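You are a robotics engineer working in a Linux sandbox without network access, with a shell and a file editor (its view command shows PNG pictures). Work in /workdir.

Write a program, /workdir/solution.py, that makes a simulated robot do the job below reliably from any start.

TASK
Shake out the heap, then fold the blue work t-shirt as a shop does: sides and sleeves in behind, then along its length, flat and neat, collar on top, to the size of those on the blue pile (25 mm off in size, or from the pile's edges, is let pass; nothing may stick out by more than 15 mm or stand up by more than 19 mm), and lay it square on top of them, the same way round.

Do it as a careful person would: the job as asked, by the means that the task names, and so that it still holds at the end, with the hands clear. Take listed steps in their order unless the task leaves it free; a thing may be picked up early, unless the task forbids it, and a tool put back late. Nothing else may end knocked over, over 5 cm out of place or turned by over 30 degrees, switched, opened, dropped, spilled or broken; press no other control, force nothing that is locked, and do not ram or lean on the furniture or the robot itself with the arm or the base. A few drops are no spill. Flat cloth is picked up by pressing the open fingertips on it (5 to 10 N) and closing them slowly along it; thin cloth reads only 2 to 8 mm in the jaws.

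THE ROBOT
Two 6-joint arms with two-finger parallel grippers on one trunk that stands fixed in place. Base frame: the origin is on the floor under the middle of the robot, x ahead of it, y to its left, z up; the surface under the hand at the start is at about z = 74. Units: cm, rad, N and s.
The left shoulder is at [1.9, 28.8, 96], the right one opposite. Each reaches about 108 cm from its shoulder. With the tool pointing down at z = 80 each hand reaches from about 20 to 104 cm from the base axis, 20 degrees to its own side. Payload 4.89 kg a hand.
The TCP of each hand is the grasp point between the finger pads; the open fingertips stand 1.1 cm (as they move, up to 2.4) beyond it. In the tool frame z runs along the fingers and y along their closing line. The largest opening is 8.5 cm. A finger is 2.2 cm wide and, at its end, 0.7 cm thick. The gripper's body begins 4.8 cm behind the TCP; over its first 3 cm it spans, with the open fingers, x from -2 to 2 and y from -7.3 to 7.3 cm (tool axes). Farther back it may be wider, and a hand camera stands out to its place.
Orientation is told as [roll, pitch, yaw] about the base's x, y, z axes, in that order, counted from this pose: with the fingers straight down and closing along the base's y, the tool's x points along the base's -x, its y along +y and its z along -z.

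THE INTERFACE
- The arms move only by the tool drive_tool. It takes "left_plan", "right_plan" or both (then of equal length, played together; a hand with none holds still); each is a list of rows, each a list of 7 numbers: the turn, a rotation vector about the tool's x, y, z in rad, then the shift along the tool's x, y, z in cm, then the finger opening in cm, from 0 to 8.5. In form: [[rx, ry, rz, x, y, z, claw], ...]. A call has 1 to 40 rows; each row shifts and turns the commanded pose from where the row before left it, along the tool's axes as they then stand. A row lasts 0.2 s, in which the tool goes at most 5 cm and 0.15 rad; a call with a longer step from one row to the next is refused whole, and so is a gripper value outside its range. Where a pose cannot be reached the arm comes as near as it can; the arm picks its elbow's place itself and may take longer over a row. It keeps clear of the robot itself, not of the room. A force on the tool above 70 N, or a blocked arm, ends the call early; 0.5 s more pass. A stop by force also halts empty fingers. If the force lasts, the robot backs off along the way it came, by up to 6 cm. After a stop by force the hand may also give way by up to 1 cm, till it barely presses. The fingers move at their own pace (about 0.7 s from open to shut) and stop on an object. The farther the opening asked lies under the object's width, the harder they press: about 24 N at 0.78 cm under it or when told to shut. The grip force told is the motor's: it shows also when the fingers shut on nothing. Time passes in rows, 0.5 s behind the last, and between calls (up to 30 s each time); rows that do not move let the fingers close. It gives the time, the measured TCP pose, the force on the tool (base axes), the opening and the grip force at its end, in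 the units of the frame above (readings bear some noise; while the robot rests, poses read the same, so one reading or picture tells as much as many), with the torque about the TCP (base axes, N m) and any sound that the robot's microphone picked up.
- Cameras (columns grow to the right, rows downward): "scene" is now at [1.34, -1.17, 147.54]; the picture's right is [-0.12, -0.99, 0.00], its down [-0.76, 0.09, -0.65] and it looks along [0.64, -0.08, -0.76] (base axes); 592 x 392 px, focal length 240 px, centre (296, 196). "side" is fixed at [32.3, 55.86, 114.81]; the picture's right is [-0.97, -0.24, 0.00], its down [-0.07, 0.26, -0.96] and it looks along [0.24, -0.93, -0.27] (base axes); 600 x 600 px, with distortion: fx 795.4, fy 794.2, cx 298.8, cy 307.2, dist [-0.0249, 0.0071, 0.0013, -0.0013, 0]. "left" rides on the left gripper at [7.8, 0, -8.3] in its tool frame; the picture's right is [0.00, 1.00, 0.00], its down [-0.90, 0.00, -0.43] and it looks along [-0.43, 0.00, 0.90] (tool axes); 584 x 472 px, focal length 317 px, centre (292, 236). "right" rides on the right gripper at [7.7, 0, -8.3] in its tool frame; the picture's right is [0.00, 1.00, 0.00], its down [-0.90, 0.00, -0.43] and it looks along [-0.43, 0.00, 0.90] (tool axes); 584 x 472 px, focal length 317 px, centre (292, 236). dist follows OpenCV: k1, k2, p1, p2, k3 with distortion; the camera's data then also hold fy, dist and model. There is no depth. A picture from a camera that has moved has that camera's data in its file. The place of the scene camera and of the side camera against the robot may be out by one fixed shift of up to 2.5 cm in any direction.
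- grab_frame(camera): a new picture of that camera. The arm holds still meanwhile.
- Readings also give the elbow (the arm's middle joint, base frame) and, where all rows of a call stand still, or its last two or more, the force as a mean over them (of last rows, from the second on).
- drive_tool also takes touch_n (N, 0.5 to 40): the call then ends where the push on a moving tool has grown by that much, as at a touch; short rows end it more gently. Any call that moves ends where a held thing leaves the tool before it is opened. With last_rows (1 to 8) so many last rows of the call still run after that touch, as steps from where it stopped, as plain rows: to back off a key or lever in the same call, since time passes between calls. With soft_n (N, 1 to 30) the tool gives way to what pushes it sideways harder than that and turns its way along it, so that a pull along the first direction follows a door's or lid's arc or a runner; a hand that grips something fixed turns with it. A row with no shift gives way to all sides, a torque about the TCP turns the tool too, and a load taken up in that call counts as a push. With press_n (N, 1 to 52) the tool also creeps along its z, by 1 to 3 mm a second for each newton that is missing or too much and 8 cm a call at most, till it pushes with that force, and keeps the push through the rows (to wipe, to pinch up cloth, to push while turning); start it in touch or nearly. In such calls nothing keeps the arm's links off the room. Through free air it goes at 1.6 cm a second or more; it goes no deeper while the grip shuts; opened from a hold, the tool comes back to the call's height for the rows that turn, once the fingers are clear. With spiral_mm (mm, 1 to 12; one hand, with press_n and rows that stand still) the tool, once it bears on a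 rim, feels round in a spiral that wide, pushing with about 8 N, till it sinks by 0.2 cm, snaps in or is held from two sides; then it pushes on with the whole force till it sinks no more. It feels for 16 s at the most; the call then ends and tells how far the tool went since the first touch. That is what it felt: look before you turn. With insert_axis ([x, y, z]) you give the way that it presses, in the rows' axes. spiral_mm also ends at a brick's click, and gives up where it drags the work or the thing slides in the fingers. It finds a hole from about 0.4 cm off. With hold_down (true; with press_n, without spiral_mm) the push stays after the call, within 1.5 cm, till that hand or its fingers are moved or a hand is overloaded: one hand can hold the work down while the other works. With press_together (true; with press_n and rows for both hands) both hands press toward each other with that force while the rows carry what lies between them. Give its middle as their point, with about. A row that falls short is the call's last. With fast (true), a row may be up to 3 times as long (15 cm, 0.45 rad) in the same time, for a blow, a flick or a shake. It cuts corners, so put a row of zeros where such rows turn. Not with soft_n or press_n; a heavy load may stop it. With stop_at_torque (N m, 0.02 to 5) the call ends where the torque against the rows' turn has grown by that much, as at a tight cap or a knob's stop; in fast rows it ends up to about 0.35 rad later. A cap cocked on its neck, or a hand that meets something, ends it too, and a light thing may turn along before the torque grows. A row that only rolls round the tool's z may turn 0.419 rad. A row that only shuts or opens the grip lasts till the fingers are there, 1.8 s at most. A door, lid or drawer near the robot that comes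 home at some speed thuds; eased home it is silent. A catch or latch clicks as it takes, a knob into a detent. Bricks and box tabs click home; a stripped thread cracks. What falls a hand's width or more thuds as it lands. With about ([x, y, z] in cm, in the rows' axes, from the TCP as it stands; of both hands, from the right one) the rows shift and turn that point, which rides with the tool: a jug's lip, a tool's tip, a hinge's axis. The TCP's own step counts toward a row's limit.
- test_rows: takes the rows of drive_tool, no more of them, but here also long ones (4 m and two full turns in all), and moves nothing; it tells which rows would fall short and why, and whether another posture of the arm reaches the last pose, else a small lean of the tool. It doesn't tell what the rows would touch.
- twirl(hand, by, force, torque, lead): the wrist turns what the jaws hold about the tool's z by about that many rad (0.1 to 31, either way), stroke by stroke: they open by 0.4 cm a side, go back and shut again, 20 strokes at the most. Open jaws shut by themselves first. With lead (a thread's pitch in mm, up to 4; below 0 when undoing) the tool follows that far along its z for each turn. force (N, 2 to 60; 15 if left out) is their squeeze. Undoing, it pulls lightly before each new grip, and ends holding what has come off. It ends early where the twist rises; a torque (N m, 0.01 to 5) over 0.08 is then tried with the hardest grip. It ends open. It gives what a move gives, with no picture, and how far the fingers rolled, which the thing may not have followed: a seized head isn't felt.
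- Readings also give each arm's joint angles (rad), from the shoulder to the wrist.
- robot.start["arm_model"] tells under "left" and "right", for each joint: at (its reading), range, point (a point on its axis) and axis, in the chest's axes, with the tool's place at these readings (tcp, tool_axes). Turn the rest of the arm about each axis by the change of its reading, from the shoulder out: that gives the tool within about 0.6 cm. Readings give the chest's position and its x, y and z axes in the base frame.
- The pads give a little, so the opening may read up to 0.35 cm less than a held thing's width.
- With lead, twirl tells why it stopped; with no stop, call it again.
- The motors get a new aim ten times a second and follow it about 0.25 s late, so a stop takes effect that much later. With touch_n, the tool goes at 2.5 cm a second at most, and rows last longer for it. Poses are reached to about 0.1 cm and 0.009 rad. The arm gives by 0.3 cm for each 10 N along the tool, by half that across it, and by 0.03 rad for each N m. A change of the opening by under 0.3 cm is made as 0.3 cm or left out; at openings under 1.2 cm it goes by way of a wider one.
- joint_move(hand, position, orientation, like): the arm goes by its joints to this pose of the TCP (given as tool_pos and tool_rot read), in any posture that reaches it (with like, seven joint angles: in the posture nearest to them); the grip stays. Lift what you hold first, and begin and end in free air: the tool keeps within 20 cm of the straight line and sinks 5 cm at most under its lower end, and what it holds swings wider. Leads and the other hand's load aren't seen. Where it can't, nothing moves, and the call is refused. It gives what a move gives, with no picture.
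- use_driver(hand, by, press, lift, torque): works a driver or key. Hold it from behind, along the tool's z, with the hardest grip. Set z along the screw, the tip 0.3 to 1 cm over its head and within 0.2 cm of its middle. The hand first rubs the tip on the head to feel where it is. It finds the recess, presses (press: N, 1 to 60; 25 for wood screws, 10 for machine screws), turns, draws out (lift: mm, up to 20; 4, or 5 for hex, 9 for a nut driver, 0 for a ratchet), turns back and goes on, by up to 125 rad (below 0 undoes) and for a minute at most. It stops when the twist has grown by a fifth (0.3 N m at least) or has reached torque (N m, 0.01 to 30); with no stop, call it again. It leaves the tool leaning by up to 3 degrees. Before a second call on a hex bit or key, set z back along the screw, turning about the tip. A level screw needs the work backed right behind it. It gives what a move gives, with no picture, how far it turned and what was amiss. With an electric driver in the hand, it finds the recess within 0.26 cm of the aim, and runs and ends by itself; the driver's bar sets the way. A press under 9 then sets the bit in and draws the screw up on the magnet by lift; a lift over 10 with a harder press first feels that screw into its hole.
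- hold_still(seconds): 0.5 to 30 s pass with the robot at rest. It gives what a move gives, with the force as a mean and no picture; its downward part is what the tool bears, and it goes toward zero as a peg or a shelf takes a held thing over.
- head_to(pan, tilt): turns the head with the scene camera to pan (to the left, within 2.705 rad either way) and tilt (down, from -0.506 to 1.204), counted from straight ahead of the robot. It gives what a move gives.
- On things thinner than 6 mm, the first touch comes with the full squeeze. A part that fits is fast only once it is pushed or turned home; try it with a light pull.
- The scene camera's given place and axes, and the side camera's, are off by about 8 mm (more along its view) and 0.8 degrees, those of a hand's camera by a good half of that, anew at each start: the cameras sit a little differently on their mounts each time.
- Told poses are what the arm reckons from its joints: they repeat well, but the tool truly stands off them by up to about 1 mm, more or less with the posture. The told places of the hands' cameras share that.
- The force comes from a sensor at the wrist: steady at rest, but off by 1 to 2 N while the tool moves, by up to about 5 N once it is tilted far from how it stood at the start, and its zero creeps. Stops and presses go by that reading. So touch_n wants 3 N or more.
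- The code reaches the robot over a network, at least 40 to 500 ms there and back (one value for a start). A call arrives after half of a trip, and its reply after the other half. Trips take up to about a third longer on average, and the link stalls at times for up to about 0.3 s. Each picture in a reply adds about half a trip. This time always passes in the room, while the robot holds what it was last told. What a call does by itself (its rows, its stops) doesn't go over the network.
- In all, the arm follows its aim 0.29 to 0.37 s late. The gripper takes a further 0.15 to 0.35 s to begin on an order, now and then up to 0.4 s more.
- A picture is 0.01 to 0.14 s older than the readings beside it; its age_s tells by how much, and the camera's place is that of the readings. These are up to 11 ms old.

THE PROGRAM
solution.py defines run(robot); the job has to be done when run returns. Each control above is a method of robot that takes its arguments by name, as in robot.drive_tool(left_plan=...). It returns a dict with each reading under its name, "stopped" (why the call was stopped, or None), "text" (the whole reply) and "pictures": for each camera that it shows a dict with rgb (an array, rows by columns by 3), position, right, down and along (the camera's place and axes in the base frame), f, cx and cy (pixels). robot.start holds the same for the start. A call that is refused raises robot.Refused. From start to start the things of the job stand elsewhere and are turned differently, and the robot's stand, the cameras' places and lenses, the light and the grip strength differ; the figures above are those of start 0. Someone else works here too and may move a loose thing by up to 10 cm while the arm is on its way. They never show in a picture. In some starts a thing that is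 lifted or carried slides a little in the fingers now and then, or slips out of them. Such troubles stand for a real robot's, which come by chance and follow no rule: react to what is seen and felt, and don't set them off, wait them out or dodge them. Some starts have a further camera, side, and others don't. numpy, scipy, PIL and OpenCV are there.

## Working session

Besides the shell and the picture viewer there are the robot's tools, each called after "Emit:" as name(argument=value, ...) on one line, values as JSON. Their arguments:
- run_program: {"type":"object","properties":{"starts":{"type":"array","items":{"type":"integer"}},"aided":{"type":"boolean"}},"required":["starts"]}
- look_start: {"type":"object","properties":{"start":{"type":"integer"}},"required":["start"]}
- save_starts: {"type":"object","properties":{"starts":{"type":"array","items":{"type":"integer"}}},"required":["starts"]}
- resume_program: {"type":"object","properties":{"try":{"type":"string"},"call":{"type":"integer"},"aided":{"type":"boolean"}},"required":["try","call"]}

Start 0 reads:
t: 0.0
left_tool_pos: [54.58, 12.69, 103.79]
left_tool_rot: [0.002, 0.0, -0.002]
left_wrist_force: [0.0, 0.0, 0.0]
left_ft_torque: [0.0, 0.0, 0.0]
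left_grip_width: 8.52
left_gripper_force: 0.1
left_joint angles: [0.304, 0.171, 0.0, 1.655, 1.824, 1.571, 0.304]
left_elbow: [12.68, 39.2, 137.9]
right_tool_pos: [61.32, -39.06, 108.09]
right_tool_rot: [-0.002, -0.002, 0.002]
right_wrist_force: [0.0, 0.0, 0.0]
right_ft_torque: [0.0, 0.0, 0.0]
right_grip_width: 8.52
right_gripper_force: 0.1
right_joint angles: [-0.19, 0.117, 0.0, 1.606, 1.724, 1.573, -0.192]
right_elbow: [11.0, -42.3, 138.2]
chest position: [0.0, -0.02, 95.98]
chest axes: [[1.0, -0.0002, 0.0], [0.0002, 1.0, 0.0], [0.0, 0.0, 1.0]]
head pan, tilt: [-0.117, 0.869]
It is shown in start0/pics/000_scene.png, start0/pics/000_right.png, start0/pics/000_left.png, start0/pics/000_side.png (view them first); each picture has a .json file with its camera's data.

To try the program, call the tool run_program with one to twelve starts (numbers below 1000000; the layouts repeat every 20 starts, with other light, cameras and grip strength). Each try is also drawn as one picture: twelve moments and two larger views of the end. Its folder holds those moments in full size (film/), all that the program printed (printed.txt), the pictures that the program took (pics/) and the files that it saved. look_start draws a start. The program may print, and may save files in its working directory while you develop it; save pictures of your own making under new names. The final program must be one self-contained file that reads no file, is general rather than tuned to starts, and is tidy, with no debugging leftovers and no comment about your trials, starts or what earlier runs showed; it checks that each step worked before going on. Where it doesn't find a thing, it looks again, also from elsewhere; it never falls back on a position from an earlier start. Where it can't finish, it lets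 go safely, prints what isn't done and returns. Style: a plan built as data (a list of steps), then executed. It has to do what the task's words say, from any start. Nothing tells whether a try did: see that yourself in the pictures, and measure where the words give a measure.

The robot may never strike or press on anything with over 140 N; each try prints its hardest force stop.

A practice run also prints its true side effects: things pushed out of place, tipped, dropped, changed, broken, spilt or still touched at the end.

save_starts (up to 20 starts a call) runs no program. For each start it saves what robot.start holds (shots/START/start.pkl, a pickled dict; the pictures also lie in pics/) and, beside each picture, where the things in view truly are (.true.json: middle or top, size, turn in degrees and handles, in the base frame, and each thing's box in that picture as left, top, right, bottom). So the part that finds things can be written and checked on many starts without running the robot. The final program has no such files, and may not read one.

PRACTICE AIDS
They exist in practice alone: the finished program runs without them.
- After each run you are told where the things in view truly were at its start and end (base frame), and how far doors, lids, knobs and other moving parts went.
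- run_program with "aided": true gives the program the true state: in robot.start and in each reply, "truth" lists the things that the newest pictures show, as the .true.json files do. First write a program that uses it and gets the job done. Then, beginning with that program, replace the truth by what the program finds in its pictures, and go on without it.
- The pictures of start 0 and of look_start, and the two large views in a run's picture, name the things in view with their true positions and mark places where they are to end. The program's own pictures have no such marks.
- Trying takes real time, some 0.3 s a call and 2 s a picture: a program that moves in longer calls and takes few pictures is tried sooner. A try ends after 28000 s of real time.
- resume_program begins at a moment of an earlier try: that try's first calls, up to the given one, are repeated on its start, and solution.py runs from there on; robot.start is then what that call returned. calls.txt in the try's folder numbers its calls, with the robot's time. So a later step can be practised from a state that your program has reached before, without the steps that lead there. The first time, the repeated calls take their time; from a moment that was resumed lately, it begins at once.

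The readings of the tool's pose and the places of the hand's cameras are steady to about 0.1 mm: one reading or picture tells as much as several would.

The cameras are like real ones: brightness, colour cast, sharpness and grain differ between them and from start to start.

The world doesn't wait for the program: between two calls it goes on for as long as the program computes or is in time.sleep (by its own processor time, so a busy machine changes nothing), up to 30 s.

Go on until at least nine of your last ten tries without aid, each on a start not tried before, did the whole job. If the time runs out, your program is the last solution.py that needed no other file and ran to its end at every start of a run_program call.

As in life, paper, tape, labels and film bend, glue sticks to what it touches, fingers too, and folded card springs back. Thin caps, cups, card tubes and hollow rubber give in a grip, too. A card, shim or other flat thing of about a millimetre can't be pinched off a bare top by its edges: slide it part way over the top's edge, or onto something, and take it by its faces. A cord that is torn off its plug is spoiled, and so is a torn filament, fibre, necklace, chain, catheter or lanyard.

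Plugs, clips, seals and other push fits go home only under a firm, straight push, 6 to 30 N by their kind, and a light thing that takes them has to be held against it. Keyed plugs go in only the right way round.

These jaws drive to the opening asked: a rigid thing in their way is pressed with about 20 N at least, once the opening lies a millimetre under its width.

```bash
cd /workdir; ls -laR . | head -60; nproc; free -g; python3 -V; python3 -c "import numpy, scipy, cv2, PIL; print(numpy.__version__, scipy.__version__, cv2.__version__, PIL.__version__)"; pip list 2>/dev/null | head -80
```

```text
.:
total 16
drwxr-xr-x  4 agent agent 4096 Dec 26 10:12 .
drwxr-xr-x 22 root  root  4096 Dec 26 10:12 ..
drwxr-xr-x  2 agent agent 4096 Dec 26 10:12 pics
drwxr-xr-x  3 agent agent 4096 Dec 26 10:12 start0

./pics:
total 8
drwxr-xr-x 2 agent agent 4096 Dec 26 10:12 .
drwxr-xr-x 4 agent agent 4096 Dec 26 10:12 ..

./start0:
total 12
drwxr-xr-x 3 agent agent 4096 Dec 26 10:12 .
drwxr-xr-x 4 agent agent 4096 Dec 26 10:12 ..
drwxr-xr-x 2 agent agent 4096 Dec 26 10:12 pics

./start0/pics:
total 1300
drwxr-xr-x 2 agent agent   4096 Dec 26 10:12 .
drwxr-xr-x 3 agent agent   4096 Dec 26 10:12 ..
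-rw-r--r-- 1 agent agent    192 Jan  1  1970 000_left.json
-rw-r--r-- 1 agent agent 337945 Jan  1  1970 000_left.png
-rw-r--r-- 1 agent agent    193 Jan  1  1970 000_right.json
-rw-r--r-- 1 agent agent 273567 Jan  1  1970 000_right.png
-rw-r--r-- 1 agent agent    194 Jan  1  1970 000_scene.json
-rw-r--r-- 1 agent agent 279320 Jan  1  1970 000_scene.png
-rw-r--r-- 1 agent agent    275 Jan  1  1970 000_side.json
-rw-r--r-- 1 agent agent 407194 Jan  1  1970 000_side.png
2
               total        used        free      shared  buff/cache   available
Mem:               3           0           3           0           0           3
Swap:              0           0           0
Python 3.13.15
2.3.5 1.16.1 4.12.0 12.3.0
```

View /workdir/start0/pics/000_scene.png

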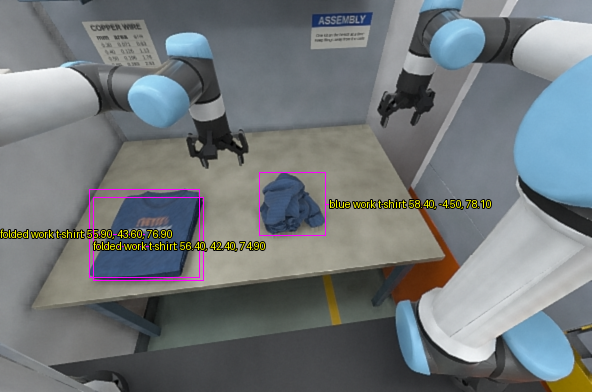

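View /workdir/start0/pics/000_right.png

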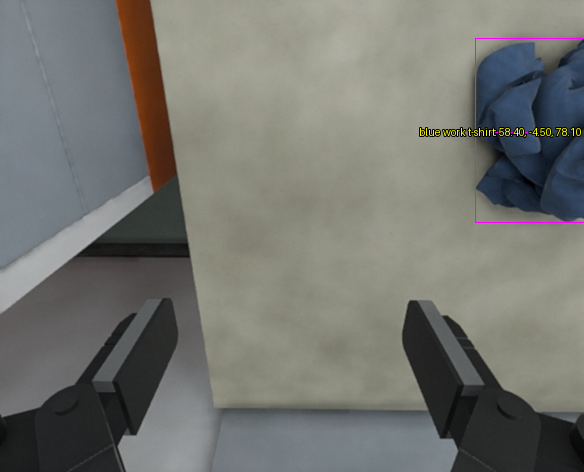

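View /workdir/start0/pics/000_left.png

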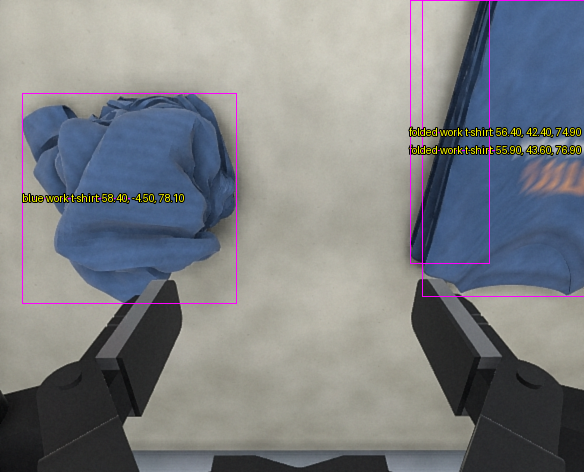

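View /workdir/start0/pics/000_side.png

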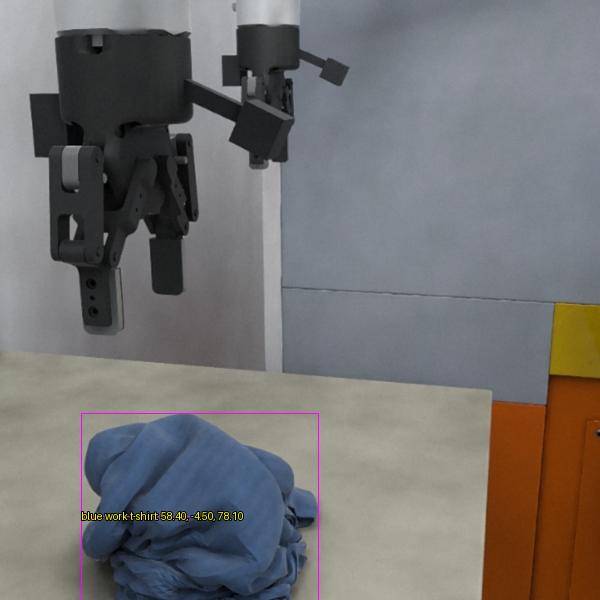

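Emit:
save_starts(starts=[0,1,2,3,4,5,6,7,8,9,10,11,12,13,14,15,16,17,18,19])

```text
shots/0: start.pkl, pics/000_scene.true.json, pics/000_right.true.json, pics/000_left.true.json, pics/000_side.true.json
shots/1: start.pkl, pics/000_scene.true.json, pics/000_right.true.json, pics/000_left.true.json, pics/000_side.true.json
shots/2: start.pkl, pics/000_scene.true.json, pics/000_right.true.json, pics/000_left.true.json, pics/000_side.true.json
shots/3: start.pkl, pics/000_scene.true.json, pics/000_right.true.json, pics/000_left.true.json, pics/000_side.true.json
shots/4: start.pkl, pics/000_scene.true.json, pics/000_right.true.json, pics/000_left.true.json, pics/000_side.true.json
shots/5: start.pkl, pics/000_scene.true.json, pics/000_right.true.json, pics/000_left.true.json, pics/000_side.true.json
shots/6: start.pkl, pics/000_scene.true.json, pics/000_right.true.json, pics/000_left.true.json, pics/000_side.true.json
shots/7: start.pkl, pics/000_scene.true.json, pics/000_right.true.json, pics/000_left.true.json, pics/000_side.true.json
shots/8: start.pkl, pics/000_scene.true.json, pics/000_right.true.json, pics/000_left.true.json, pics/000_side.true.json
shots/9: start.pkl, pics/000_scene.true.json, pics/000_right.true.json, pics/000_left.true.json, pics/000_side.true.json
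shots/10: start.pkl, pics/000_scene.true.json, pics/000_right.true.json, pics/000_left.true.json, pics/000_side.true.json
shots/11: start.pkl, pics/000_scene.true.json, pics/000_right.true.json, pics/000_left.true.json, pics/000_side.true.json
shots/12: start.pkl, pics/000_scene.true.json, pics/000_right.true.json, pics/000_left.true.json, pics/000_side.true.json
shots/13: start.pkl, pics/000_scene.true.json, pics/000_right.true.json, pics/000_left.true.json, pics/000_side.true.json
shots/14: start.pkl, pics/000_scene.true.json, pics/000_right.true.json, pics/000_left.true.json, pics/000_side.true.json
shots/15: start.pkl, pics/000_scene.true.json, pics/000_right.true.json, pics/000_left.true.json, pics/000_side.true.json
shots/16: start.pkl, pics/000_scene.true.json, pics/000_right.true.json, pics/000_left.true.json, pics/000_side.true.json
shots/17: start.pkl, pics/000_scene.true.json, pics/000_right.true.json, pics/000_left.true.json, pics/000_side.true.json
shots/18: start.pkl, pics/000_scene.true.json, pics/000_right.true.json, pics/000_left.true.json, pics/000_side.true.json
shots/19: start.pkl, pics/000_scene.true.json, pics/000_right.true.json, pics/000_left.true.json, pics/000_side.true.json
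```

```bash
cd /workdir; cat start0/pics/*.json
```

```text
{"position": [46.69, 12.74, 112.05], "right": [0.0002, 1.0, 0.0016], "down": [0.9029, -0.001, 0.4299], "along": [0.4299, 0.0013, -0.9029], "f": 317.2, "cx": 292.0, "cy": 236.0, "age_s": 0.026}{"position": [53.6, -39.1, 116.25], "right": [-0.0021, 1.0, -0.002], "down": [0.9021, 0.0027, 0.4315], "along": [0.4315, -0.0009, -0.9021], "f": 317.2, "cx": 292.0, "cy": 236.0, "age_s": 0.024}{"position": [1.34, -1.17, 147.54], "right": [-0.1173, -0.9931, 0.0], "down": [-0.7581, 0.0895, -0.646], "along": [0.6415, -0.0758, -0.7633], "f": 239.8, "cx": 296.0, "cy": 196.0, "age_s": 0.05}{"position": [32.3, 55.86, 114.81], "right": [-0.9697, -0.2442, 0.0], "down": [-0.0651, 0.2584, -0.9638], "along": [0.2354, -0.9347, -0.2665], "f": 795.4, "cx": 298.8, "cy": 307.2, "fy": 794.2, "dist": [-0.0249, 0.0071, 0.0013, -0.0013, 0], "model": "radial", "age_s": 0.099}
```

```bash
cd /workdir; ls shots/0 shots/0/pics; cat shots/0/pics/000_scene.true.json; echo; python3 -c "
import pickle,json
for s in range(20):
    d=pickle.load(open(f'shots/{s}/start.pkl','rb'))
    if s==0:
        for k,v in d.items():
            if k!='pictures': print(k,':',v)
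        for k,v in d['pictures'].items(): print(k,{a:(b if a!='rgb' else b.shape) for a,b in v.items()})
    t=json.load(open(f'shots/{s}/pics/000_scene.true.json'))
    print(s,d['left_tool_pos'],d['right_tool_pos'],{k:(v['rgb'].shape,round(v['f'])) for k,v in d['pictures'].items()})
    for x in (t if isinstance(t,list) else t.get('things',t)): print('    ',x)
"
```

```text
shots/0:
pics
start.pkl

shots/0/pics:
000_left.json
000_left.png
000_left.true.json
000_right.json
000_right.png
000_right.true.json
000_scene.json
000_scene.png
000_scene.true.json
000_side.json
000_side.png
000_side.true.json
{"time_s": 0.0, "things": [{"name": "blue work t-shirt", "centre": [58.4, -4.5, 78.1], "corners": [[68.7, -11.6, 74.9], [64.9, 3.9, 79.8], [48.3, 1.8, 74.8], [50.9, -17.5, 74.9]], "top_z": 87.1, "own_corners": [[48.9, -5.8, 74.9], [59.2, -2.3, 74.1], [49.8, -15.2, 74.8], [50.8, 1.9, 74.1]], "lies_open": 0.12, "neck": [69.0, -8.0, 74.4], "box": [259, 172, 325, 235]}, {"name": "folded work t-shirt", "centre": [55.9, 43.6, 76.9], "size": [28.6, 37.2, 2.0], "yaw": -93.0, "tilt": 0, "foot_top_z": [76.0, 77.9], "box": [89, 189, 199, 277]}, {"name": "folded work t-shirt", "centre": [56.4, 42.4, 74.9], "size": [28.6, 37.2, 2.0], "yaw": -95.0, "tilt": 0, "foot_top_z": [73.6, 76.2], "box": [93, 197, 203, 280]}]}
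stopped : None
text : t: 0.0
left_tool_pos: [54.58, 12.69, 103.79]
left_tool_rot: [0.002, 0.0, -0.002]
left_wrist_force: [0.0, 0.0, 0.0]
left_ft_torque: [0.0, 0.0, 0.0]
left_grip_width: 8.52
left_gripper_force: 0.1
left_joint angles: [0.304, 0.171, 0.0, 1.655, 1.824, 1.571, 0.304]
left_elbow: [12.68, 39.2, 137.9]
right_tool_pos: [61.32, -39.06, 108.09]
right_tool_rot: [-0.002, -0.002, 0.002]
right_wrist_force: [0.0, 0.0, 0.0]
right_ft_torque: [0.0, 0.0, 0.0]
right_grip_width: 8.52
right_gripper_force: 0.1
right_joint angles: [-0.19, 0.117, 0.0, 1.606, 1.724, 1.573, -0.192]
right_elbow: [11.0, -42.3, 138.2]
chest position: [0.0, -0.02, 95.98]
chest axes: [[1.0, -0.0002, 0.0], [0.0002, 1.0, 0.0], [0.0, 0.0, 1.0]]
head pan, tilt: [-0.117, 0.869]
t : 0.0
left_tool_pos : [54.58, 12.69, 103.79]
left_tool_rot : [0.002, 0.0, -0.002]
left_wrist_force : [0.0, 0.0, 0.0]
left_ft_torque : [0.0, 0.0, 0.0]
left_grip_width : 8.52
left_gripper_force : 0.1
left_joint angles : [0.304, 0.171, 0.0, 1.655, 1.824, 1.571, 0.304]
left_elbow : [12.68, 39.2, 137.9]
right_tool_pos : [61.32, -39.06, 108.09]
right_tool_rot : [-0.002, -0.002, 0.002]
right_wrist_force : [0.0, 0.0, 0.0]
right_ft_torque : [0.0, 0.0, 0.0]
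right_grip_width : 8.52
right_gripper_force : 0.1
right_joint angles : [-0.19, 0.117, 0.0, 1.606, 1.724, 1.573, -0.192]
right_elbow : [11.0, -42.3, 138.2]
chest position : [0.0, -0.02, 95.98]
chest axes : [[1.0, -0.0002, 0.0], [0.0002, 1.0, 0.0], [0.0, 0.0, 1.0]]
head pan, tilt : [-0.117, 0.869]
arm_model : {'left': {'at': [0.30456, 0.17069, 0.0, 1.65457, 1.82474, 1.57149, 0.30316], 'range': [[-2.96706, 2.96706], [-1.65806, 1.95477], [0.0, 0.0], [0.03491, 2.86234], [-1.15192, 4.76475], [-2.96706, 2.96706], [-3.05433, 3.05433]], 'point': [[6.0, 42.0, 0.0], [1.86, 28.83, 0.0], [1.86, 28.83, 0.0], [12.68, 39.17, 41.88], [48.87, 27.79, 32.01], [45.06, 15.68, 32.01], [54.6, 12.69, 22.0]], 'axis': [[0.0, 0.0, -1.0], [0.2999, 0.954, 0.0], [0.0, 0.0, 0.0], [0.2999, 0.954, 0.0], [-0.2999, -0.954, 0.0], [0.954, -0.2999, -0.0007], [0.0004, -0.0009, 1.0]], 'slides': [False, False, False, False, False, False, False], 'tcp': [54.59, 12.7, 7.8], 'tool_axes': [[-1.0, 0.0014, 0.0004], [0.0014, 1.0, 0.0009], [-0.0004, 0.0009, -1.0]]}, 'right': {'at': [-0.19024, 0.11711, 0.0, 1.60535, 1.72386, 1.57289, -0.19181], 'range': [[-2.96706, 2.96706], [-1.65806, 1.95477], [0.0, 0.0], [0.03491, 2.86234], [-1.15192, 4.76475], [-2.96706, 2.96706], [-3.05433, 3.05433]], 'point': [[6.0, -42.0, 0.0], [8.61, -28.45, 0.0], [8.61, -28.45, 0.0], [11.01, -42.25, 42.21], [49.06, -49.58, 36.29], [51.46, -37.11, 36.29], [61.29, -39.03, 26.3]], 'axis': [[0.0, 0.0, 1.0], [0.1892, 0.9819, 0.0], [0.0, 0.0, 0.0], [0.1892, 0.9819, 0.0], [-0.1892, -0.9819, 0.0], [-0.9819, 0.1892, -0.0015], [0.0011, -0.0023, -1.0]], 'slides': [False, False, False, False, False, False, False], 'tcp': [61.31, -39.06, 12.1], 'tool_axes': [[-1.0, -0.0015, -0.0011], [-0.0015, 1.0, -0.0023], [0.0011, -0.0023, -1.0]]}}
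scene {'position': array([  1.34,  -1.17, 147.54]), 'right': array([-0.1173, -0.9931,  0.    ]), 'down': array([-0.7581,  0.0895, -0.646 ]), 'along': array([ 0.6415, -0.0758, -0.7633]), 'f': 239.8, 'cx': 296.0, 'cy': 196.0, 'age_s': 0.05, 'rgb': (392, 592, 3)}
right {'position': array([ 53.6 , -39.1 , 116.25]), 'right': array([-0.0021,  1.    , -0.002 ]), 'down': array([0.9021, 0.0027, 0.4315]), 'along': array([ 4.315e-01, -9.000e-04, -9.021e-01]), 'f': 317.2, 'cx': 292.0, 'cy': 236.0, 'age_s': 0.024, 'rgb': (472, 584, 3)}
left {'position': array([ 46.69,  12.74, 112.05]), 'right': array([2.0e-04, 1.0e+00, 1.6e-03]), 'down': array([ 0.9029, -0.001 ,  0.4299]), 'along': array([ 0.4299,  0.0013, -0.9029]), 'f': 317.2, 'cx': 292.0, 'cy': 236.0, 'age_s': 0.026, 'rgb': (472, 584, 3)}
side {'position': array([ 32.3 ,  55.86, 114.81]), 'right': array([-0.9697, -0.2442,  0.    ]), 'down': array([-0.0651,  0.2584, -0.9638]), 'along': array([ 0.2354, -0.9347, -0.2665]), 'f': 795.4, 'cx': 298.8, 'cy': 307.2, 'fy': 794.2, 'dist': array([-0.0249,  0.0071,  0.0013, -0.0013,  0.    ]), 'model': 'radial', 'age_s': 0.099, 'rgb': (600, 600, 3)}
0 [54.58, 12.69, 103.79] [61.32, -39.06, 108.09] {'scene': ((392, 592, 3), 240), 'right': ((472, 584, 3), 317), 'left': ((472, 584, 3), 317), 'side': ((600, 600, 3), 795)}
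     {'name': 'blue work t-shirt', 'centre': [58.4, -4.5, 78.1], 'corners': [[68.7, -11.6, 74.9], [64.9, 3.9, 79.8], [48.3, 1.8, 74.8], [50.9, -17.5, 74.9]], 'top_z': 87.1, 'own_corners': [[48.9, -5.8, 74.9], [59.2, -2.3, 74.1], [49.8, -15.2, 74.8], [50.8, 1.9, 74.1]], 'lies_open': 0.12, 'neck': [69.0, -8.0, 74.4], 'box': [259, 172, 325, 235]}
     {'name': 'folded work t-shirt', 'centre': [55.9, 43.6, 76.9], 'size': [28.6, 37.2, 2.0], 'yaw': -93.0, 'tilt': 0, 'foot_top_z': [76.0, 77.9], 'box': [89, 189, 199, 277]}
     {'name': 'folded work t-shirt', 'centre': [56.4, 42.4, 74.9], 'size': [28.6, 37.2, 2.0], 'yaw': -95.0, 'tilt': 0, 'foot_top_z': [73.6, 76.2], 'box': [93, 197, 203, 280]}
1 [54.34, 13.77, 107.25] [66.4, -38.9, 108.07] {'scene': ((392, 592, 3), 273), 'right': ((472, 584, 3), 317), 'left': ((472, 584, 3), 317), 'side': ((600, 600, 3), 795)}
     {'name': 'blue work t-shirt', 'centre': [59.4, -6.6, 78.6], 'corners': [[67.4, 2.9, 74.5], [54.8, 5.1, 75.1], [50.7, -15.2, 80.8], [68.9, -16.8, 75.5]], 'top_z': 88.1, 'own_corners': [[69.2, -10.9, 74.2], [66.0, -9.0, 74.1], [69.0, -2.7, 77.0], [69.0, -4.1, 74.4]], 'lies_open': 0.12, 'neck': [53.6, -4.5, 81.9], 'box': [270, 171, 341, 227]}
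     {'name': 'folded work t-shirt', 'centre': [59.3, 45.2, 76.9], 'size': [28.6, 37.2, 2.0], 'yaw': -81.0, 'tilt': 0, 'foot_top_z': [76.0, 77.9], 'box': [95, 163, 198, 253]}
     {'name': 'folded work t-shirt', 'centre': [59.8, 45.4, 74.9], 'size': [28.6, 37.2, 2.0], 'yaw': -84.0, 'tilt': 0, 'foot_top_z': [73.6, 76.2], 'box': [98, 170, 203, 256]}
2 [54.29, 14.01, 101.91] [53.34, -26.3, 110.83] {'scene': ((392, 592, 3), 267), 'right': ((472, 584, 3), 317), 'left': ((472, 584, 3), 317), 'side': ((600, 600, 3), 795)}
     {'name': 'blue work t-shirt', 'centre': [58.4, -4.5, 78.1], 'corners': [[68.7, -11.6, 74.9], [64.9, 3.9, 79.8], [48.3, 1.8, 74.8], [50.9, -17.5, 74.9]], 'top_z': 87.1, 'own_corners': [[48.9, -5.8, 74.9], [59.2, -2.3, 74.1], [49.8, -15.2, 74.8], [50.8, 1.9, 74.1]], 'lies_open': 0.12, 'neck': [69.0, -8.0, 74.4], 'box': [238, 158, 310, 226]}
     {'name': 'folded work t-shirt', 'centre': [59.3, 40.5, 76.9], 'size': [28.6, 37.2, 2.0], 'yaw': -91.0, 'tilt': 0, 'foot_top_z': [76.0, 77.9], 'box': [72, 176, 179, 275]}
     {'name': 'folded work t-shirt', 'centre': [59.9, 39.5, 74.9], 'size': [28.6, 37.2, 2.0], 'yaw': -94.0, 'tilt': 0, 'foot_top_z': [73.6, 76.2], 'box': [76, 183, 184, 277]}
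3 [67.38, 20.58, 103.29] [58.65, -27.0, 107.88] {'scene': ((392, 592, 3), 278), 'right': ((472, 584, 3), 317), 'left': ((472, 584, 3), 317), 'side': ((600, 600, 3), 795)}
     {'name': 'blue work t-shirt', 'centre': [59.6, -7.5, 78.1], 'corners': [[69.7, -13.9, 74.8], [67.1, 5.4, 74.9], [49.3, -0.4, 74.9], [53.1, -16.0, 79.8]], 'top_z': 87.1, 'own_corners': [[69.1, -6.2, 74.9], [58.8, -9.7, 74.1], [68.2, 3.2, 74.8], [67.2, -14.0, 74.1]], 'lies_open': 0.12, 'neck': [49.0, -4.0, 74.4], 'box': [266, 173, 338, 238]}
     {'name': 'folded work t-shirt', 'centre': [59.7, 42.6, 76.9], 'size': [28.6, 37.2, 2.0], 'yaw': -108.0, 'tilt': 0, 'foot_top_z': [76.0, 77.9], 'box': [77, 175, 209, 274]}
     {'name': 'folded work t-shirt', 'centre': [59.7, 42.7, 74.9], 'size': [28.6, 37.2, 2.0], 'yaw': -111.0, 'tilt': 0, 'foot_top_z': [73.6, 76.2], 'box': [81, 193, 212, 281]}
4 [54.92, 11.21, 111.35] [55.2, -33.77, 106.12] {'scene': ((392, 592, 3), 286), 'right': ((472, 584, 3), 317), 'left': ((472, 584, 3), 317), 'side': ((600, 600, 3), 795)}
     {'name': 'blue work t-shirt', 'centre': [59.4, -6.6, 78.6], 'corners': [[67.4, 2.9, 74.5], [54.8, 5.1, 75.1], [50.7, -15.2, 80.8], [68.9, -16.8, 75.5]], 'top_z': 88.1, 'own_corners': [[69.2, -10.9, 74.2], [66.0, -9.0, 74.1], [69.0, -2.7, 77.0], [69.0, -4.1, 74.4]], 'lies_open': 0.12, 'neck': [53.6, -4.5, 81.9], 'box': [237, 168, 311, 229]}
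5 [54.34, 13.72, 109.6] [65.77, -35.64, 109.16] {'scene': ((392, 592, 3), 304), 'right': ((472, 584, 3), 317), 'left': ((472, 584, 3), 317), 'side': ((600, 600, 3), 795)}
     {'name': 'blue work t-shirt', 'centre': [59.6, -7.5, 78.1], 'corners': [[69.7, -13.9, 74.8], [67.1, 5.4, 74.9], [49.3, -0.4, 74.9], [53.1, -16.0, 79.8]], 'top_z': 87.1, 'own_corners': [[69.1, -6.2, 74.9], [58.8, -9.7, 74.1], [68.2, 3.2, 74.8], [67.2, -14.0, 74.1]], 'lies_open': 0.12, 'neck': [49.0, -4.0, 74.4], 'box': [255, 175, 333, 246]}
     {'name': 'folded work t-shirt', 'centre': [55.9, 41.7, 76.9], 'size': [28.6, 37.2, 2.0], 'yaw': -83.0, 'tilt': 0, 'foot_top_z': [76.0, 77.9], 'box': [60, 188, 180, 304]}
     {'name': 'folded work t-shirt', 'centre': [56.4, 41.6, 74.9], 'size': [28.6, 37.2, 2.0], 'yaw': -86.0, 'tilt': 0, 'foot_top_z': [73.6, 76.2], 'box': [64, 195, 186, 308]}
6 [61.13, 15.99, 105.24] [53.28, -29.99, 104.31] {'scene': ((392, 592, 3), 263), 'right': ((472, 584, 3), 317), 'left': ((472, 584, 3), 317), 'side': ((600, 600, 3), 795)}
     {'name': 'blue work t-shirt', 'centre': [59.4, -6.6, 78.6], 'corners': [[67.4, 2.9, 74.5], [54.8, 5.1, 75.1], [50.7, -15.2, 80.8], [68.9, -16.8, 75.5]], 'top_z': 88.1, 'own_corners': [[69.2, -10.9, 74.2], [66.0, -9.0, 74.1], [69.0, -2.7, 77.0], [69.0, -4.0, 74.4]], 'lies_open': 0.12, 'neck': [53.6, -4.5, 81.9], 'box': [271, 177, 340, 233]}
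     {'name': 'folded work t-shirt', 'centre': [58.5, 43.1, 76.9], 'size': [28.6, 37.2, 2.0], 'yaw': -95.0, 'tilt': 0, 'foot_top_z': [76.0, 77.9], 'box': [95, 171, 213, 257]}
     {'name': 'folded work t-shirt', 'centre': [58.9, 41.7, 74.9], 'size': [28.6, 37.2, 2.0], 'yaw': -98.0, 'tilt': 0, 'foot_top_z': [73.6, 76.2], 'box': [99, 183, 217, 263]}
7 [51.55, 22.0, 111.6] [52.09, -20.64, 106.43] {'scene': ((392, 592, 3), 278), 'right': ((472, 584, 3), 317), 'left': ((472, 584, 3), 317), 'side': ((600, 600, 3), 795)}
     {'name': 'blue work t-shirt', 'centre': [58.4, -4.5, 78.1], 'corners': [[68.7, -11.6, 74.9], [64.9, 3.9, 79.8], [48.3, 1.8, 74.8], [50.9, -17.5, 74.9]], 'top_z': 87.1, 'own_corners': [[48.9, -5.8, 74.9], [59.2, -2.3, 74.1], [49.8, -15.2, 74.8], [50.8, 1.9, 74.1]], 'lies_open': 0.12, 'neck': [69.0, -8.0, 74.4], 'box': [277, 169, 351, 238]}
     {'name': 'folded work t-shirt', 'centre': [55.9, 40.7, 76.9], 'size': [28.6, 37.2, 2.0], 'yaw': -85.0, 'tilt': 0, 'foot_top_z': [76.0, 77.9], 'box': [111, 176, 218, 269]}
     {'name': 'folded work t-shirt', 'centre': [56.4, 40.4, 74.9], 'size': [28.6, 37.2, 2.0], 'yaw': -88.0, 'tilt': 0, 'foot_top_z': [73.6, 76.2], 'box': [114, 185, 222, 272]}
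8 [60.21, 17.68, 108.66] [61.41, -33.12, 103.97] {'scene': ((392, 592, 3), 277), 'right': ((472, 584, 3), 317), 'left': ((472, 584, 3), 317), 'side': ((600, 600, 3), 795)}
     {'name': 'blue work t-shirt', 'centre': [58.4, -4.5, 78.1], 'corners': [[68.7, -11.6, 74.9], [64.9, 3.9, 79.8], [48.3, 1.8, 74.8], [50.9, -17.5, 74.9]], 'top_z': 87.1, 'own_corners': [[48.9, -5.8, 74.9], [59.2, -2.3, 74.1], [49.8, -15.2, 74.8], [50.8, 1.9, 74.1]], 'lies_open': 0.12, 'neck': [69.0, -8.0, 74.4], 'box': [270, 162, 344, 232]}
     {'name': 'folded work t-shirt', 'centre': [57.0, 40.7, 76.9], 'size': [28.6, 37.2, 2.0], 'yaw': -85.0, 'tilt': 0, 'foot_top_z': [76.0, 77.9], 'box': [101, 169, 209, 262]}
     {'name': 'folded work t-shirt', 'centre': [57.5, 40.5, 74.9], 'size': [28.6, 37.2, 2.0], 'yaw': -87.0, 'tilt': 0, 'foot_top_z': [73.6, 76.2], 'box': [104, 177, 213, 266]}
9 [52.37, 19.93, 108.8] [65.8, -43.31, 104.13] {'scene': ((392, 592, 3), 298), 'right': ((472, 584, 3), 317), 'left': ((472, 584, 3), 317), 'side': ((600, 600, 3), 795)}
     {'name': 'blue work t-shirt', 'centre': [58.6, -5.4, 78.6], 'corners': [[67.3, 3.2, 80.8], [49.1, 4.8, 75.5], [50.6, -14.9, 74.5], [63.2, -17.1, 75.1]], 'top_z': 88.1, 'own_corners': [[48.8, -1.1, 74.2], [52.0, -3.0, 74.1], [49.0, -9.3, 77.0], [49.0, -8.0, 74.4]], 'lies_open': 0.12, 'neck': [64.4, -7.5, 81.9], 'box': [258, 171, 333, 243]}
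     {'name': 'folded work t-shirt', 'centre': [59.5, 42.0, 76.9], 'size': [28.6, 37.2, 2.0], 'yaw': -79.0, 'tilt': 0, 'foot_top_z': [76.0, 77.9], 'box': [76, 171, 185, 276]}
     {'name': 'folded work t-shirt', 'centre': [60.0, 42.0, 74.9], 'size': [28.6, 37.2, 2.0], 'yaw': -82.0, 'tilt': 0, 'foot_top_z': [73.6, 76.2], 'box': [80, 178, 189, 279]}
10 [57.98, 21.19, 106.61] [59.44, -32.0, 112.11] {'scene': ((392, 592, 3), 238), 'right': ((472, 584, 3), 317), 'left': ((472, 584, 3), 317), 'side': ((600, 600, 3), 795)}
     {'name': 'blue work t-shirt', 'centre': [59.4, -6.6, 78.6], 'corners': [[67.4, 2.9, 74.5], [54.8, 5.1, 75.1], [50.7, -15.2, 80.8], [68.9, -16.8, 75.5]], 'top_z': 88.1, 'own_corners': [[69.2, -10.9, 74.2], [66.0, -9.0, 74.1], [69.0, -2.7, 77.0], [69.0, -4.1, 74.4]], 'lies_open': 0.12, 'neck': [53.6, -4.5, 81.9], 'box': [252, 170, 313, 220]}
     {'name': 'folded work t-shirt', 'centre': [59.9, 41.9, 76.9], 'size': [28.6, 37.2, 2.0], 'yaw': -76.0, 'tilt': 0, 'foot_top_z': [76.0, 77.9], 'box': [108, 173, 198, 265]}
     {'name': 'folded work t-shirt', 'centre': [60.3, 41.6, 74.9], 'size': [28.6, 37.2, 2.0], 'yaw': -79.0, 'tilt': 0, 'foot_top_z': [73.6, 76.2], 'box': [111, 177, 200, 268]}
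11 [52.91, 18.52, 102.67] [70.26, -36.43, 104.15] {'scene': ((392, 592, 3), 248), 'right': ((472, 584, 3), 317), 'left': ((472, 584, 3), 317), 'side': ((600, 600, 3), 795)}
     {'name': 'blue work t-shirt', 'centre': [59.6, -7.5, 78.1], 'corners': [[69.7, -13.9, 74.8], [67.1, 5.4, 74.9], [49.3, -0.4, 74.9], [53.1, -16.0, 79.8]], 'top_z': 87.1, 'own_corners': [[69.1, -6.2, 74.9], [58.8, -9.7, 74.1], [68.2, 3.2, 74.8], [67.2, -14.0, 74.1]], 'lies_open': 0.12, 'neck': [49.0, -4.0, 74.4], 'box': [195, 175, 263, 238]}
     {'name': 'folded work t-shirt', 'centre': [58.3, 42.4, 76.9], 'size': [28.6, 37.2, 2.0], 'yaw': -95.0, 'tilt': 0, 'foot_top_z': [76.0, 77.9], 'box': [0, 210, 128, 336]}
     {'name': 'folded work t-shirt', 'centre': [58.8, 41.1, 74.9], 'size': [28.6, 37.2, 2.0], 'yaw': -98.0, 'tilt': 0, 'foot_top_z': [73.6, 76.2], 'box': [5, 216, 135, 338]}
12 [58.27, 24.91, 101.99] [57.38, -33.74, 103.55] {'scene': ((392, 592, 3), 242), 'right': ((472, 584, 3), 317), 'left': ((472, 584, 3), 317), 'side': ((600, 600, 3), 735)}
     {'name': 'blue work t-shirt', 'centre': [58.4, -4.5, 78.1], 'corners': [[68.7, -11.6, 74.9], [64.9, 3.9, 79.8], [48.3, 1.8, 74.8], [50.9, -17.5, 74.9]], 'top_z': 87.1, 'own_corners': [[48.9, -5.8, 74.9], [59.2, -2.3, 74.1], [49.8, -15.2, 74.8], [50.8, 1.9, 74.1]], 'lies_open': 0.12, 'neck': [69.0, -8.0, 74.4], 'box': [259, 171, 325, 233]}
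     {'name': 'folded work t-shirt', 'centre': [58.3, 43.2, 76.9], 'size': [28.6, 37.2, 2.0], 'yaw': -92.0, 'tilt': 0, 'foot_top_z': [76.0, 77.9], 'box': [96, 184, 200, 271]}
     {'name': 'folded work t-shirt', 'centre': [58.9, 42.1, 74.9], 'size': [28.6, 37.2, 2.0], 'yaw': -94.0, 'tilt': 0, 'foot_top_z': [73.6, 76.2], 'box': [100, 191, 204, 274]}
13 [54.72, 12.21, 107.46] [50.6, -24.18, 112.52] {'scene': ((392, 592, 3), 255), 'right': ((472, 584, 3), 317), 'left': ((472, 584, 3), 317), 'side': ((600, 600, 3), 795)}
     {'name': 'blue work t-shirt', 'centre': [58.6, -5.4, 78.6], 'corners': [[67.3, 3.2, 80.8], [49.1, 4.8, 75.5], [50.6, -14.9, 74.5], [63.2, -17.1, 75.1]], 'top_z': 88.1, 'own_corners': [[48.8, -1.1, 74.2], [52.0, -3.0, 74.1], [49.0, -9.3, 77.0], [49.0, -8.0, 74.4]], 'lies_open': 0.12, 'neck': [64.4, -7.5, 81.9], 'box': [261, 175, 324, 237]}
     {'name': 'folded work t-shirt', 'centre': [58.1, 44.8, 76.9], 'size': [28.6, 37.2, 2.0], 'yaw': -82.0, 'tilt': 0, 'foot_top_z': [76.0, 77.9], 'box': [89, 183, 189, 277]}
14 [62.49, 15.32, 106.55] [56.83, -38.96, 107.6] {'scene': ((392, 592, 3), 300), 'right': ((472, 584, 3), 317), 'left': ((472, 584, 3), 317), 'side': ((600, 600, 3), 795)}
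     {'name': 'blue work t-shirt', 'centre': [59.4, -6.6, 78.6], 'corners': [[67.4, 2.9, 74.5], [54.8, 5.1, 75.1], [50.7, -15.2, 80.8], [68.9, -16.8, 75.5]], 'top_z': 88.1, 'own_corners': [[69.2, -10.9, 74.2], [66.0, -9.0, 74.1], [69.0, -2.7, 77.0], [69.0, -4.1, 74.4]], 'lies_open': 0.12, 'neck': [53.6, -4.5, 81.9], 'box': [236, 173, 311, 234]}
     {'name': 'folded work t-shirt', 'centre': [57.1, 41.7, 76.9], 'size': [28.6, 37.2, 2.0], 'yaw': -84.0, 'tilt': 0, 'foot_top_z': [76.0, 77.9], 'box': [41, 181, 162, 296]}
     {'name': 'folded work t-shirt', 'centre': [57.6, 41.4, 74.9], 'size': [28.6, 37.2, 2.0], 'yaw': -87.0, 'tilt': 0, 'foot_top_z': [73.6, 76.2], 'box': [45, 188, 167, 299]}
15 [53.77, 15.83, 103.89] [63.54, -30.45, 109.01] {'scene': ((392, 592, 3), 262), 'right': ((472, 584, 3), 317), 'left': ((472, 584, 3), 317), 'side': ((600, 600, 3), 795)}
     {'name': 'blue work t-shirt', 'centre': [59.6, -7.5, 78.1], 'corners': [[69.7, -13.9, 74.8], [67.1, 5.4, 74.9], [49.3, -0.4, 74.9], [53.1, -16.0, 79.8]], 'top_z': 87.1, 'own_corners': [[69.1, -6.2, 74.9], [58.8, -9.7, 74.1], [68.2, 3.2, 74.8], [67.2, -14.0, 74.1]], 'lies_open': 0.12, 'neck': [49.0, -4.0, 74.4], 'box': [198, 214, 269, 281]}
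     {'name': 'folded work t-shirt', 'centre': [58.0, 42.0, 76.9], 'size': [28.6, 37.2, 2.0], 'yaw': -83.0, 'tilt': 0, 'foot_top_z': [76.0, 77.9], 'box': [0, 247, 127, 392]}
     {'name': 'folded work t-shirt', 'centre': [58.5, 41.9, 74.9], 'size': [28.6, 37.2, 2.0], 'yaw': -86.0, 'tilt': 0, 'foot_top_z': [73.6, 76.2], 'box': [13, 252, 130, 392]}
16 [59.49, 23.6, 103.41] [64.65, -30.82, 104.18] {'scene': ((392, 592, 3), 275), 'right': ((472, 584, 3), 317), 'left': ((472, 584, 3), 317), 'side': ((600, 600, 3), 786)}
     {'name': 'blue work t-shirt', 'centre': [58.4, -4.5, 78.1], 'corners': [[68.7, -11.6, 74.9], [64.9, 3.9, 79.8], [48.3, 1.8, 74.8], [50.9, -17.5, 74.9]], 'top_z': 87.1, 'own_corners': [[48.9, -5.8, 74.9], [59.2, -2.3, 74.1], [49.8, -15.2, 74.8], [50.8, 1.9, 74.1]], 'lies_open': 0.12, 'neck': [69.0, -8.0, 74.4], 'box': [271, 169, 344, 238]}
     {'name': 'folded work t-shirt', 'centre': [60.2, 44.1, 76.9], 'size': [28.6, 37.2, 2.0], 'yaw': -78.0, 'tilt': 0, 'foot_top_z': [76.0, 77.9], 'box': [104, 172, 201, 267]}
     {'name': 'folded work t-shirt', 'centre': [60.6, 44.0, 74.9], 'size': [28.6, 37.2, 2.0], 'yaw': -80.0, 'tilt': 0, 'foot_top_z': [73.6, 76.2], 'box': [107, 177, 202, 270]}
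17 [57.6, 19.45, 112.12] [55.47, -27.5, 108.25] {'scene': ((392, 592, 3), 240), 'right': ((472, 584, 3), 317), 'left': ((472, 584, 3), 317), 'side': ((600, 600, 3), 795)}
     {'name': 'blue work t-shirt', 'centre': [59.6, -7.5, 78.1], 'corners': [[69.7, -13.9, 74.8], [67.1, 5.4, 74.9], [49.3, -0.4, 74.9], [53.1, -16.0, 79.8]], 'top_z': 87.1, 'own_corners': [[69.1, -6.2, 74.9], [58.8, -9.7, 74.1], [68.2, 3.2, 74.8], [67.2, -14.0, 74.1]], 'lies_open': 0.12, 'neck': [49.0, -4.0, 74.4], 'box': [261, 179, 323, 235]}
     {'name': 'folded work t-shirt', 'centre': [57.4, 42.8, 76.9], 'size': [28.6, 37.2, 2.0], 'yaw': -88.0, 'tilt': 0, 'foot_top_z': [76.0, 77.9], 'box': [101, 187, 203, 275]}
     {'name': 'folded work t-shirt', 'centre': [58.0, 42.1, 74.9], 'size': [28.6, 37.2, 2.0], 'yaw': -91.0, 'tilt': 0, 'foot_top_z': [73.6, 76.2], 'box': [105, 194, 207, 278]}
18 [54.48, 13.02, 108.63] [63.24, -34.66, 111.01] {'scene': ((392, 592, 3), 308), 'right': ((472, 584, 3), 317), 'left': ((472, 584, 3), 317), 'side': ((600, 600, 3), 795)}
     {'name': 'blue work t-shirt', 'centre': [58.4, -4.5, 78.1], 'corners': [[68.7, -11.6, 74.9], [64.9, 4.0, 79.8], [48.3, 1.9, 74.8], [50.9, -17.4, 74.9]], 'top_z': 87.1, 'own_corners': [[48.9, -5.8, 74.9], [59.2, -2.3, 74.1], [49.8, -15.2, 74.8], [50.8, 1.9, 74.1]], 'lies_open': 0.12, 'neck': [69.0, -8.0, 74.4], 'box': [236, 160, 321, 240]}
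     {'name': 'folded work t-shirt', 'centre': [59.3, 43.8, 76.9], 'size': [28.6, 37.2, 2.0], 'yaw': -82.0, 'tilt': 0, 'foot_top_z': [76.0, 77.9], 'box': [33, 176, 154, 295]}
19 [68.74, 22.66, 101.96] [64.29, -29.15, 103.46] {'scene': ((392, 592, 3), 239), 'right': ((472, 584, 3), 317), 'left': ((472, 584, 3), 317), 'side': ((600, 600, 3), 795)}
     {'name': 'blue work t-shirt', 'centre': [58.4, -4.5, 78.1], 'corners': [[68.7, -11.6, 74.9], [64.9, 3.9, 79.8], [48.3, 1.8, 74.8], [50.9, -17.5, 74.9]], 'top_z': 87.1, 'own_corners': [[48.9, -5.8, 74.9], [59.2, -2.3, 74.1], [49.8, -15.2, 74.8], [50.8, 1.9, 74.1]], 'lies_open': 0.12, 'neck': [69.0, -8.0, 74.4], 'box': [244, 166, 310, 228]}
     {'name': 'folded work t-shirt', 'centre': [60.7, 44.8, 76.9], 'size': [28.6, 37.2, 2.0], 'yaw': -108.0, 'tilt': 0, 'foot_top_z': [76.0, 77.9], 'box': [71, 184, 187, 270]}
     {'name': 'folded work t-shirt', 'centre': [60.7, 44.8, 74.9], 'size': [28.6, 37.2, 2.0], 'yaw': -111.0, 'tilt': 0, 'foot_top_z': [73.6, 76.2], 'box': [75, 196, 191, 276]}
```

```bash
cd /workdir; mkdir -p tmp; python3 -c "
import pickle,cv2,numpy as np
ims=[]
for s in range(20):
    d=pickle.load(open(f'shots/{s}/start.pkl','rb'))
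    im=cv2.resize(d['pictures']['scene']['rgb'][:,:,::-1],(592,392))
    cv2.putText(im,str(s),(10,30),0,1,(0,255,255),2)
    ims.append(im)
ims+= [np.zeros_like(ims[0])]*4
for j in range(2):
  cv2.imwrite(f'tmp/m{j}.png',np.vstack([np.hstack(ims[j*12+i*3:j*12+i*3+3]) for i in range(4)]))
"
```

```text
(no output)
```

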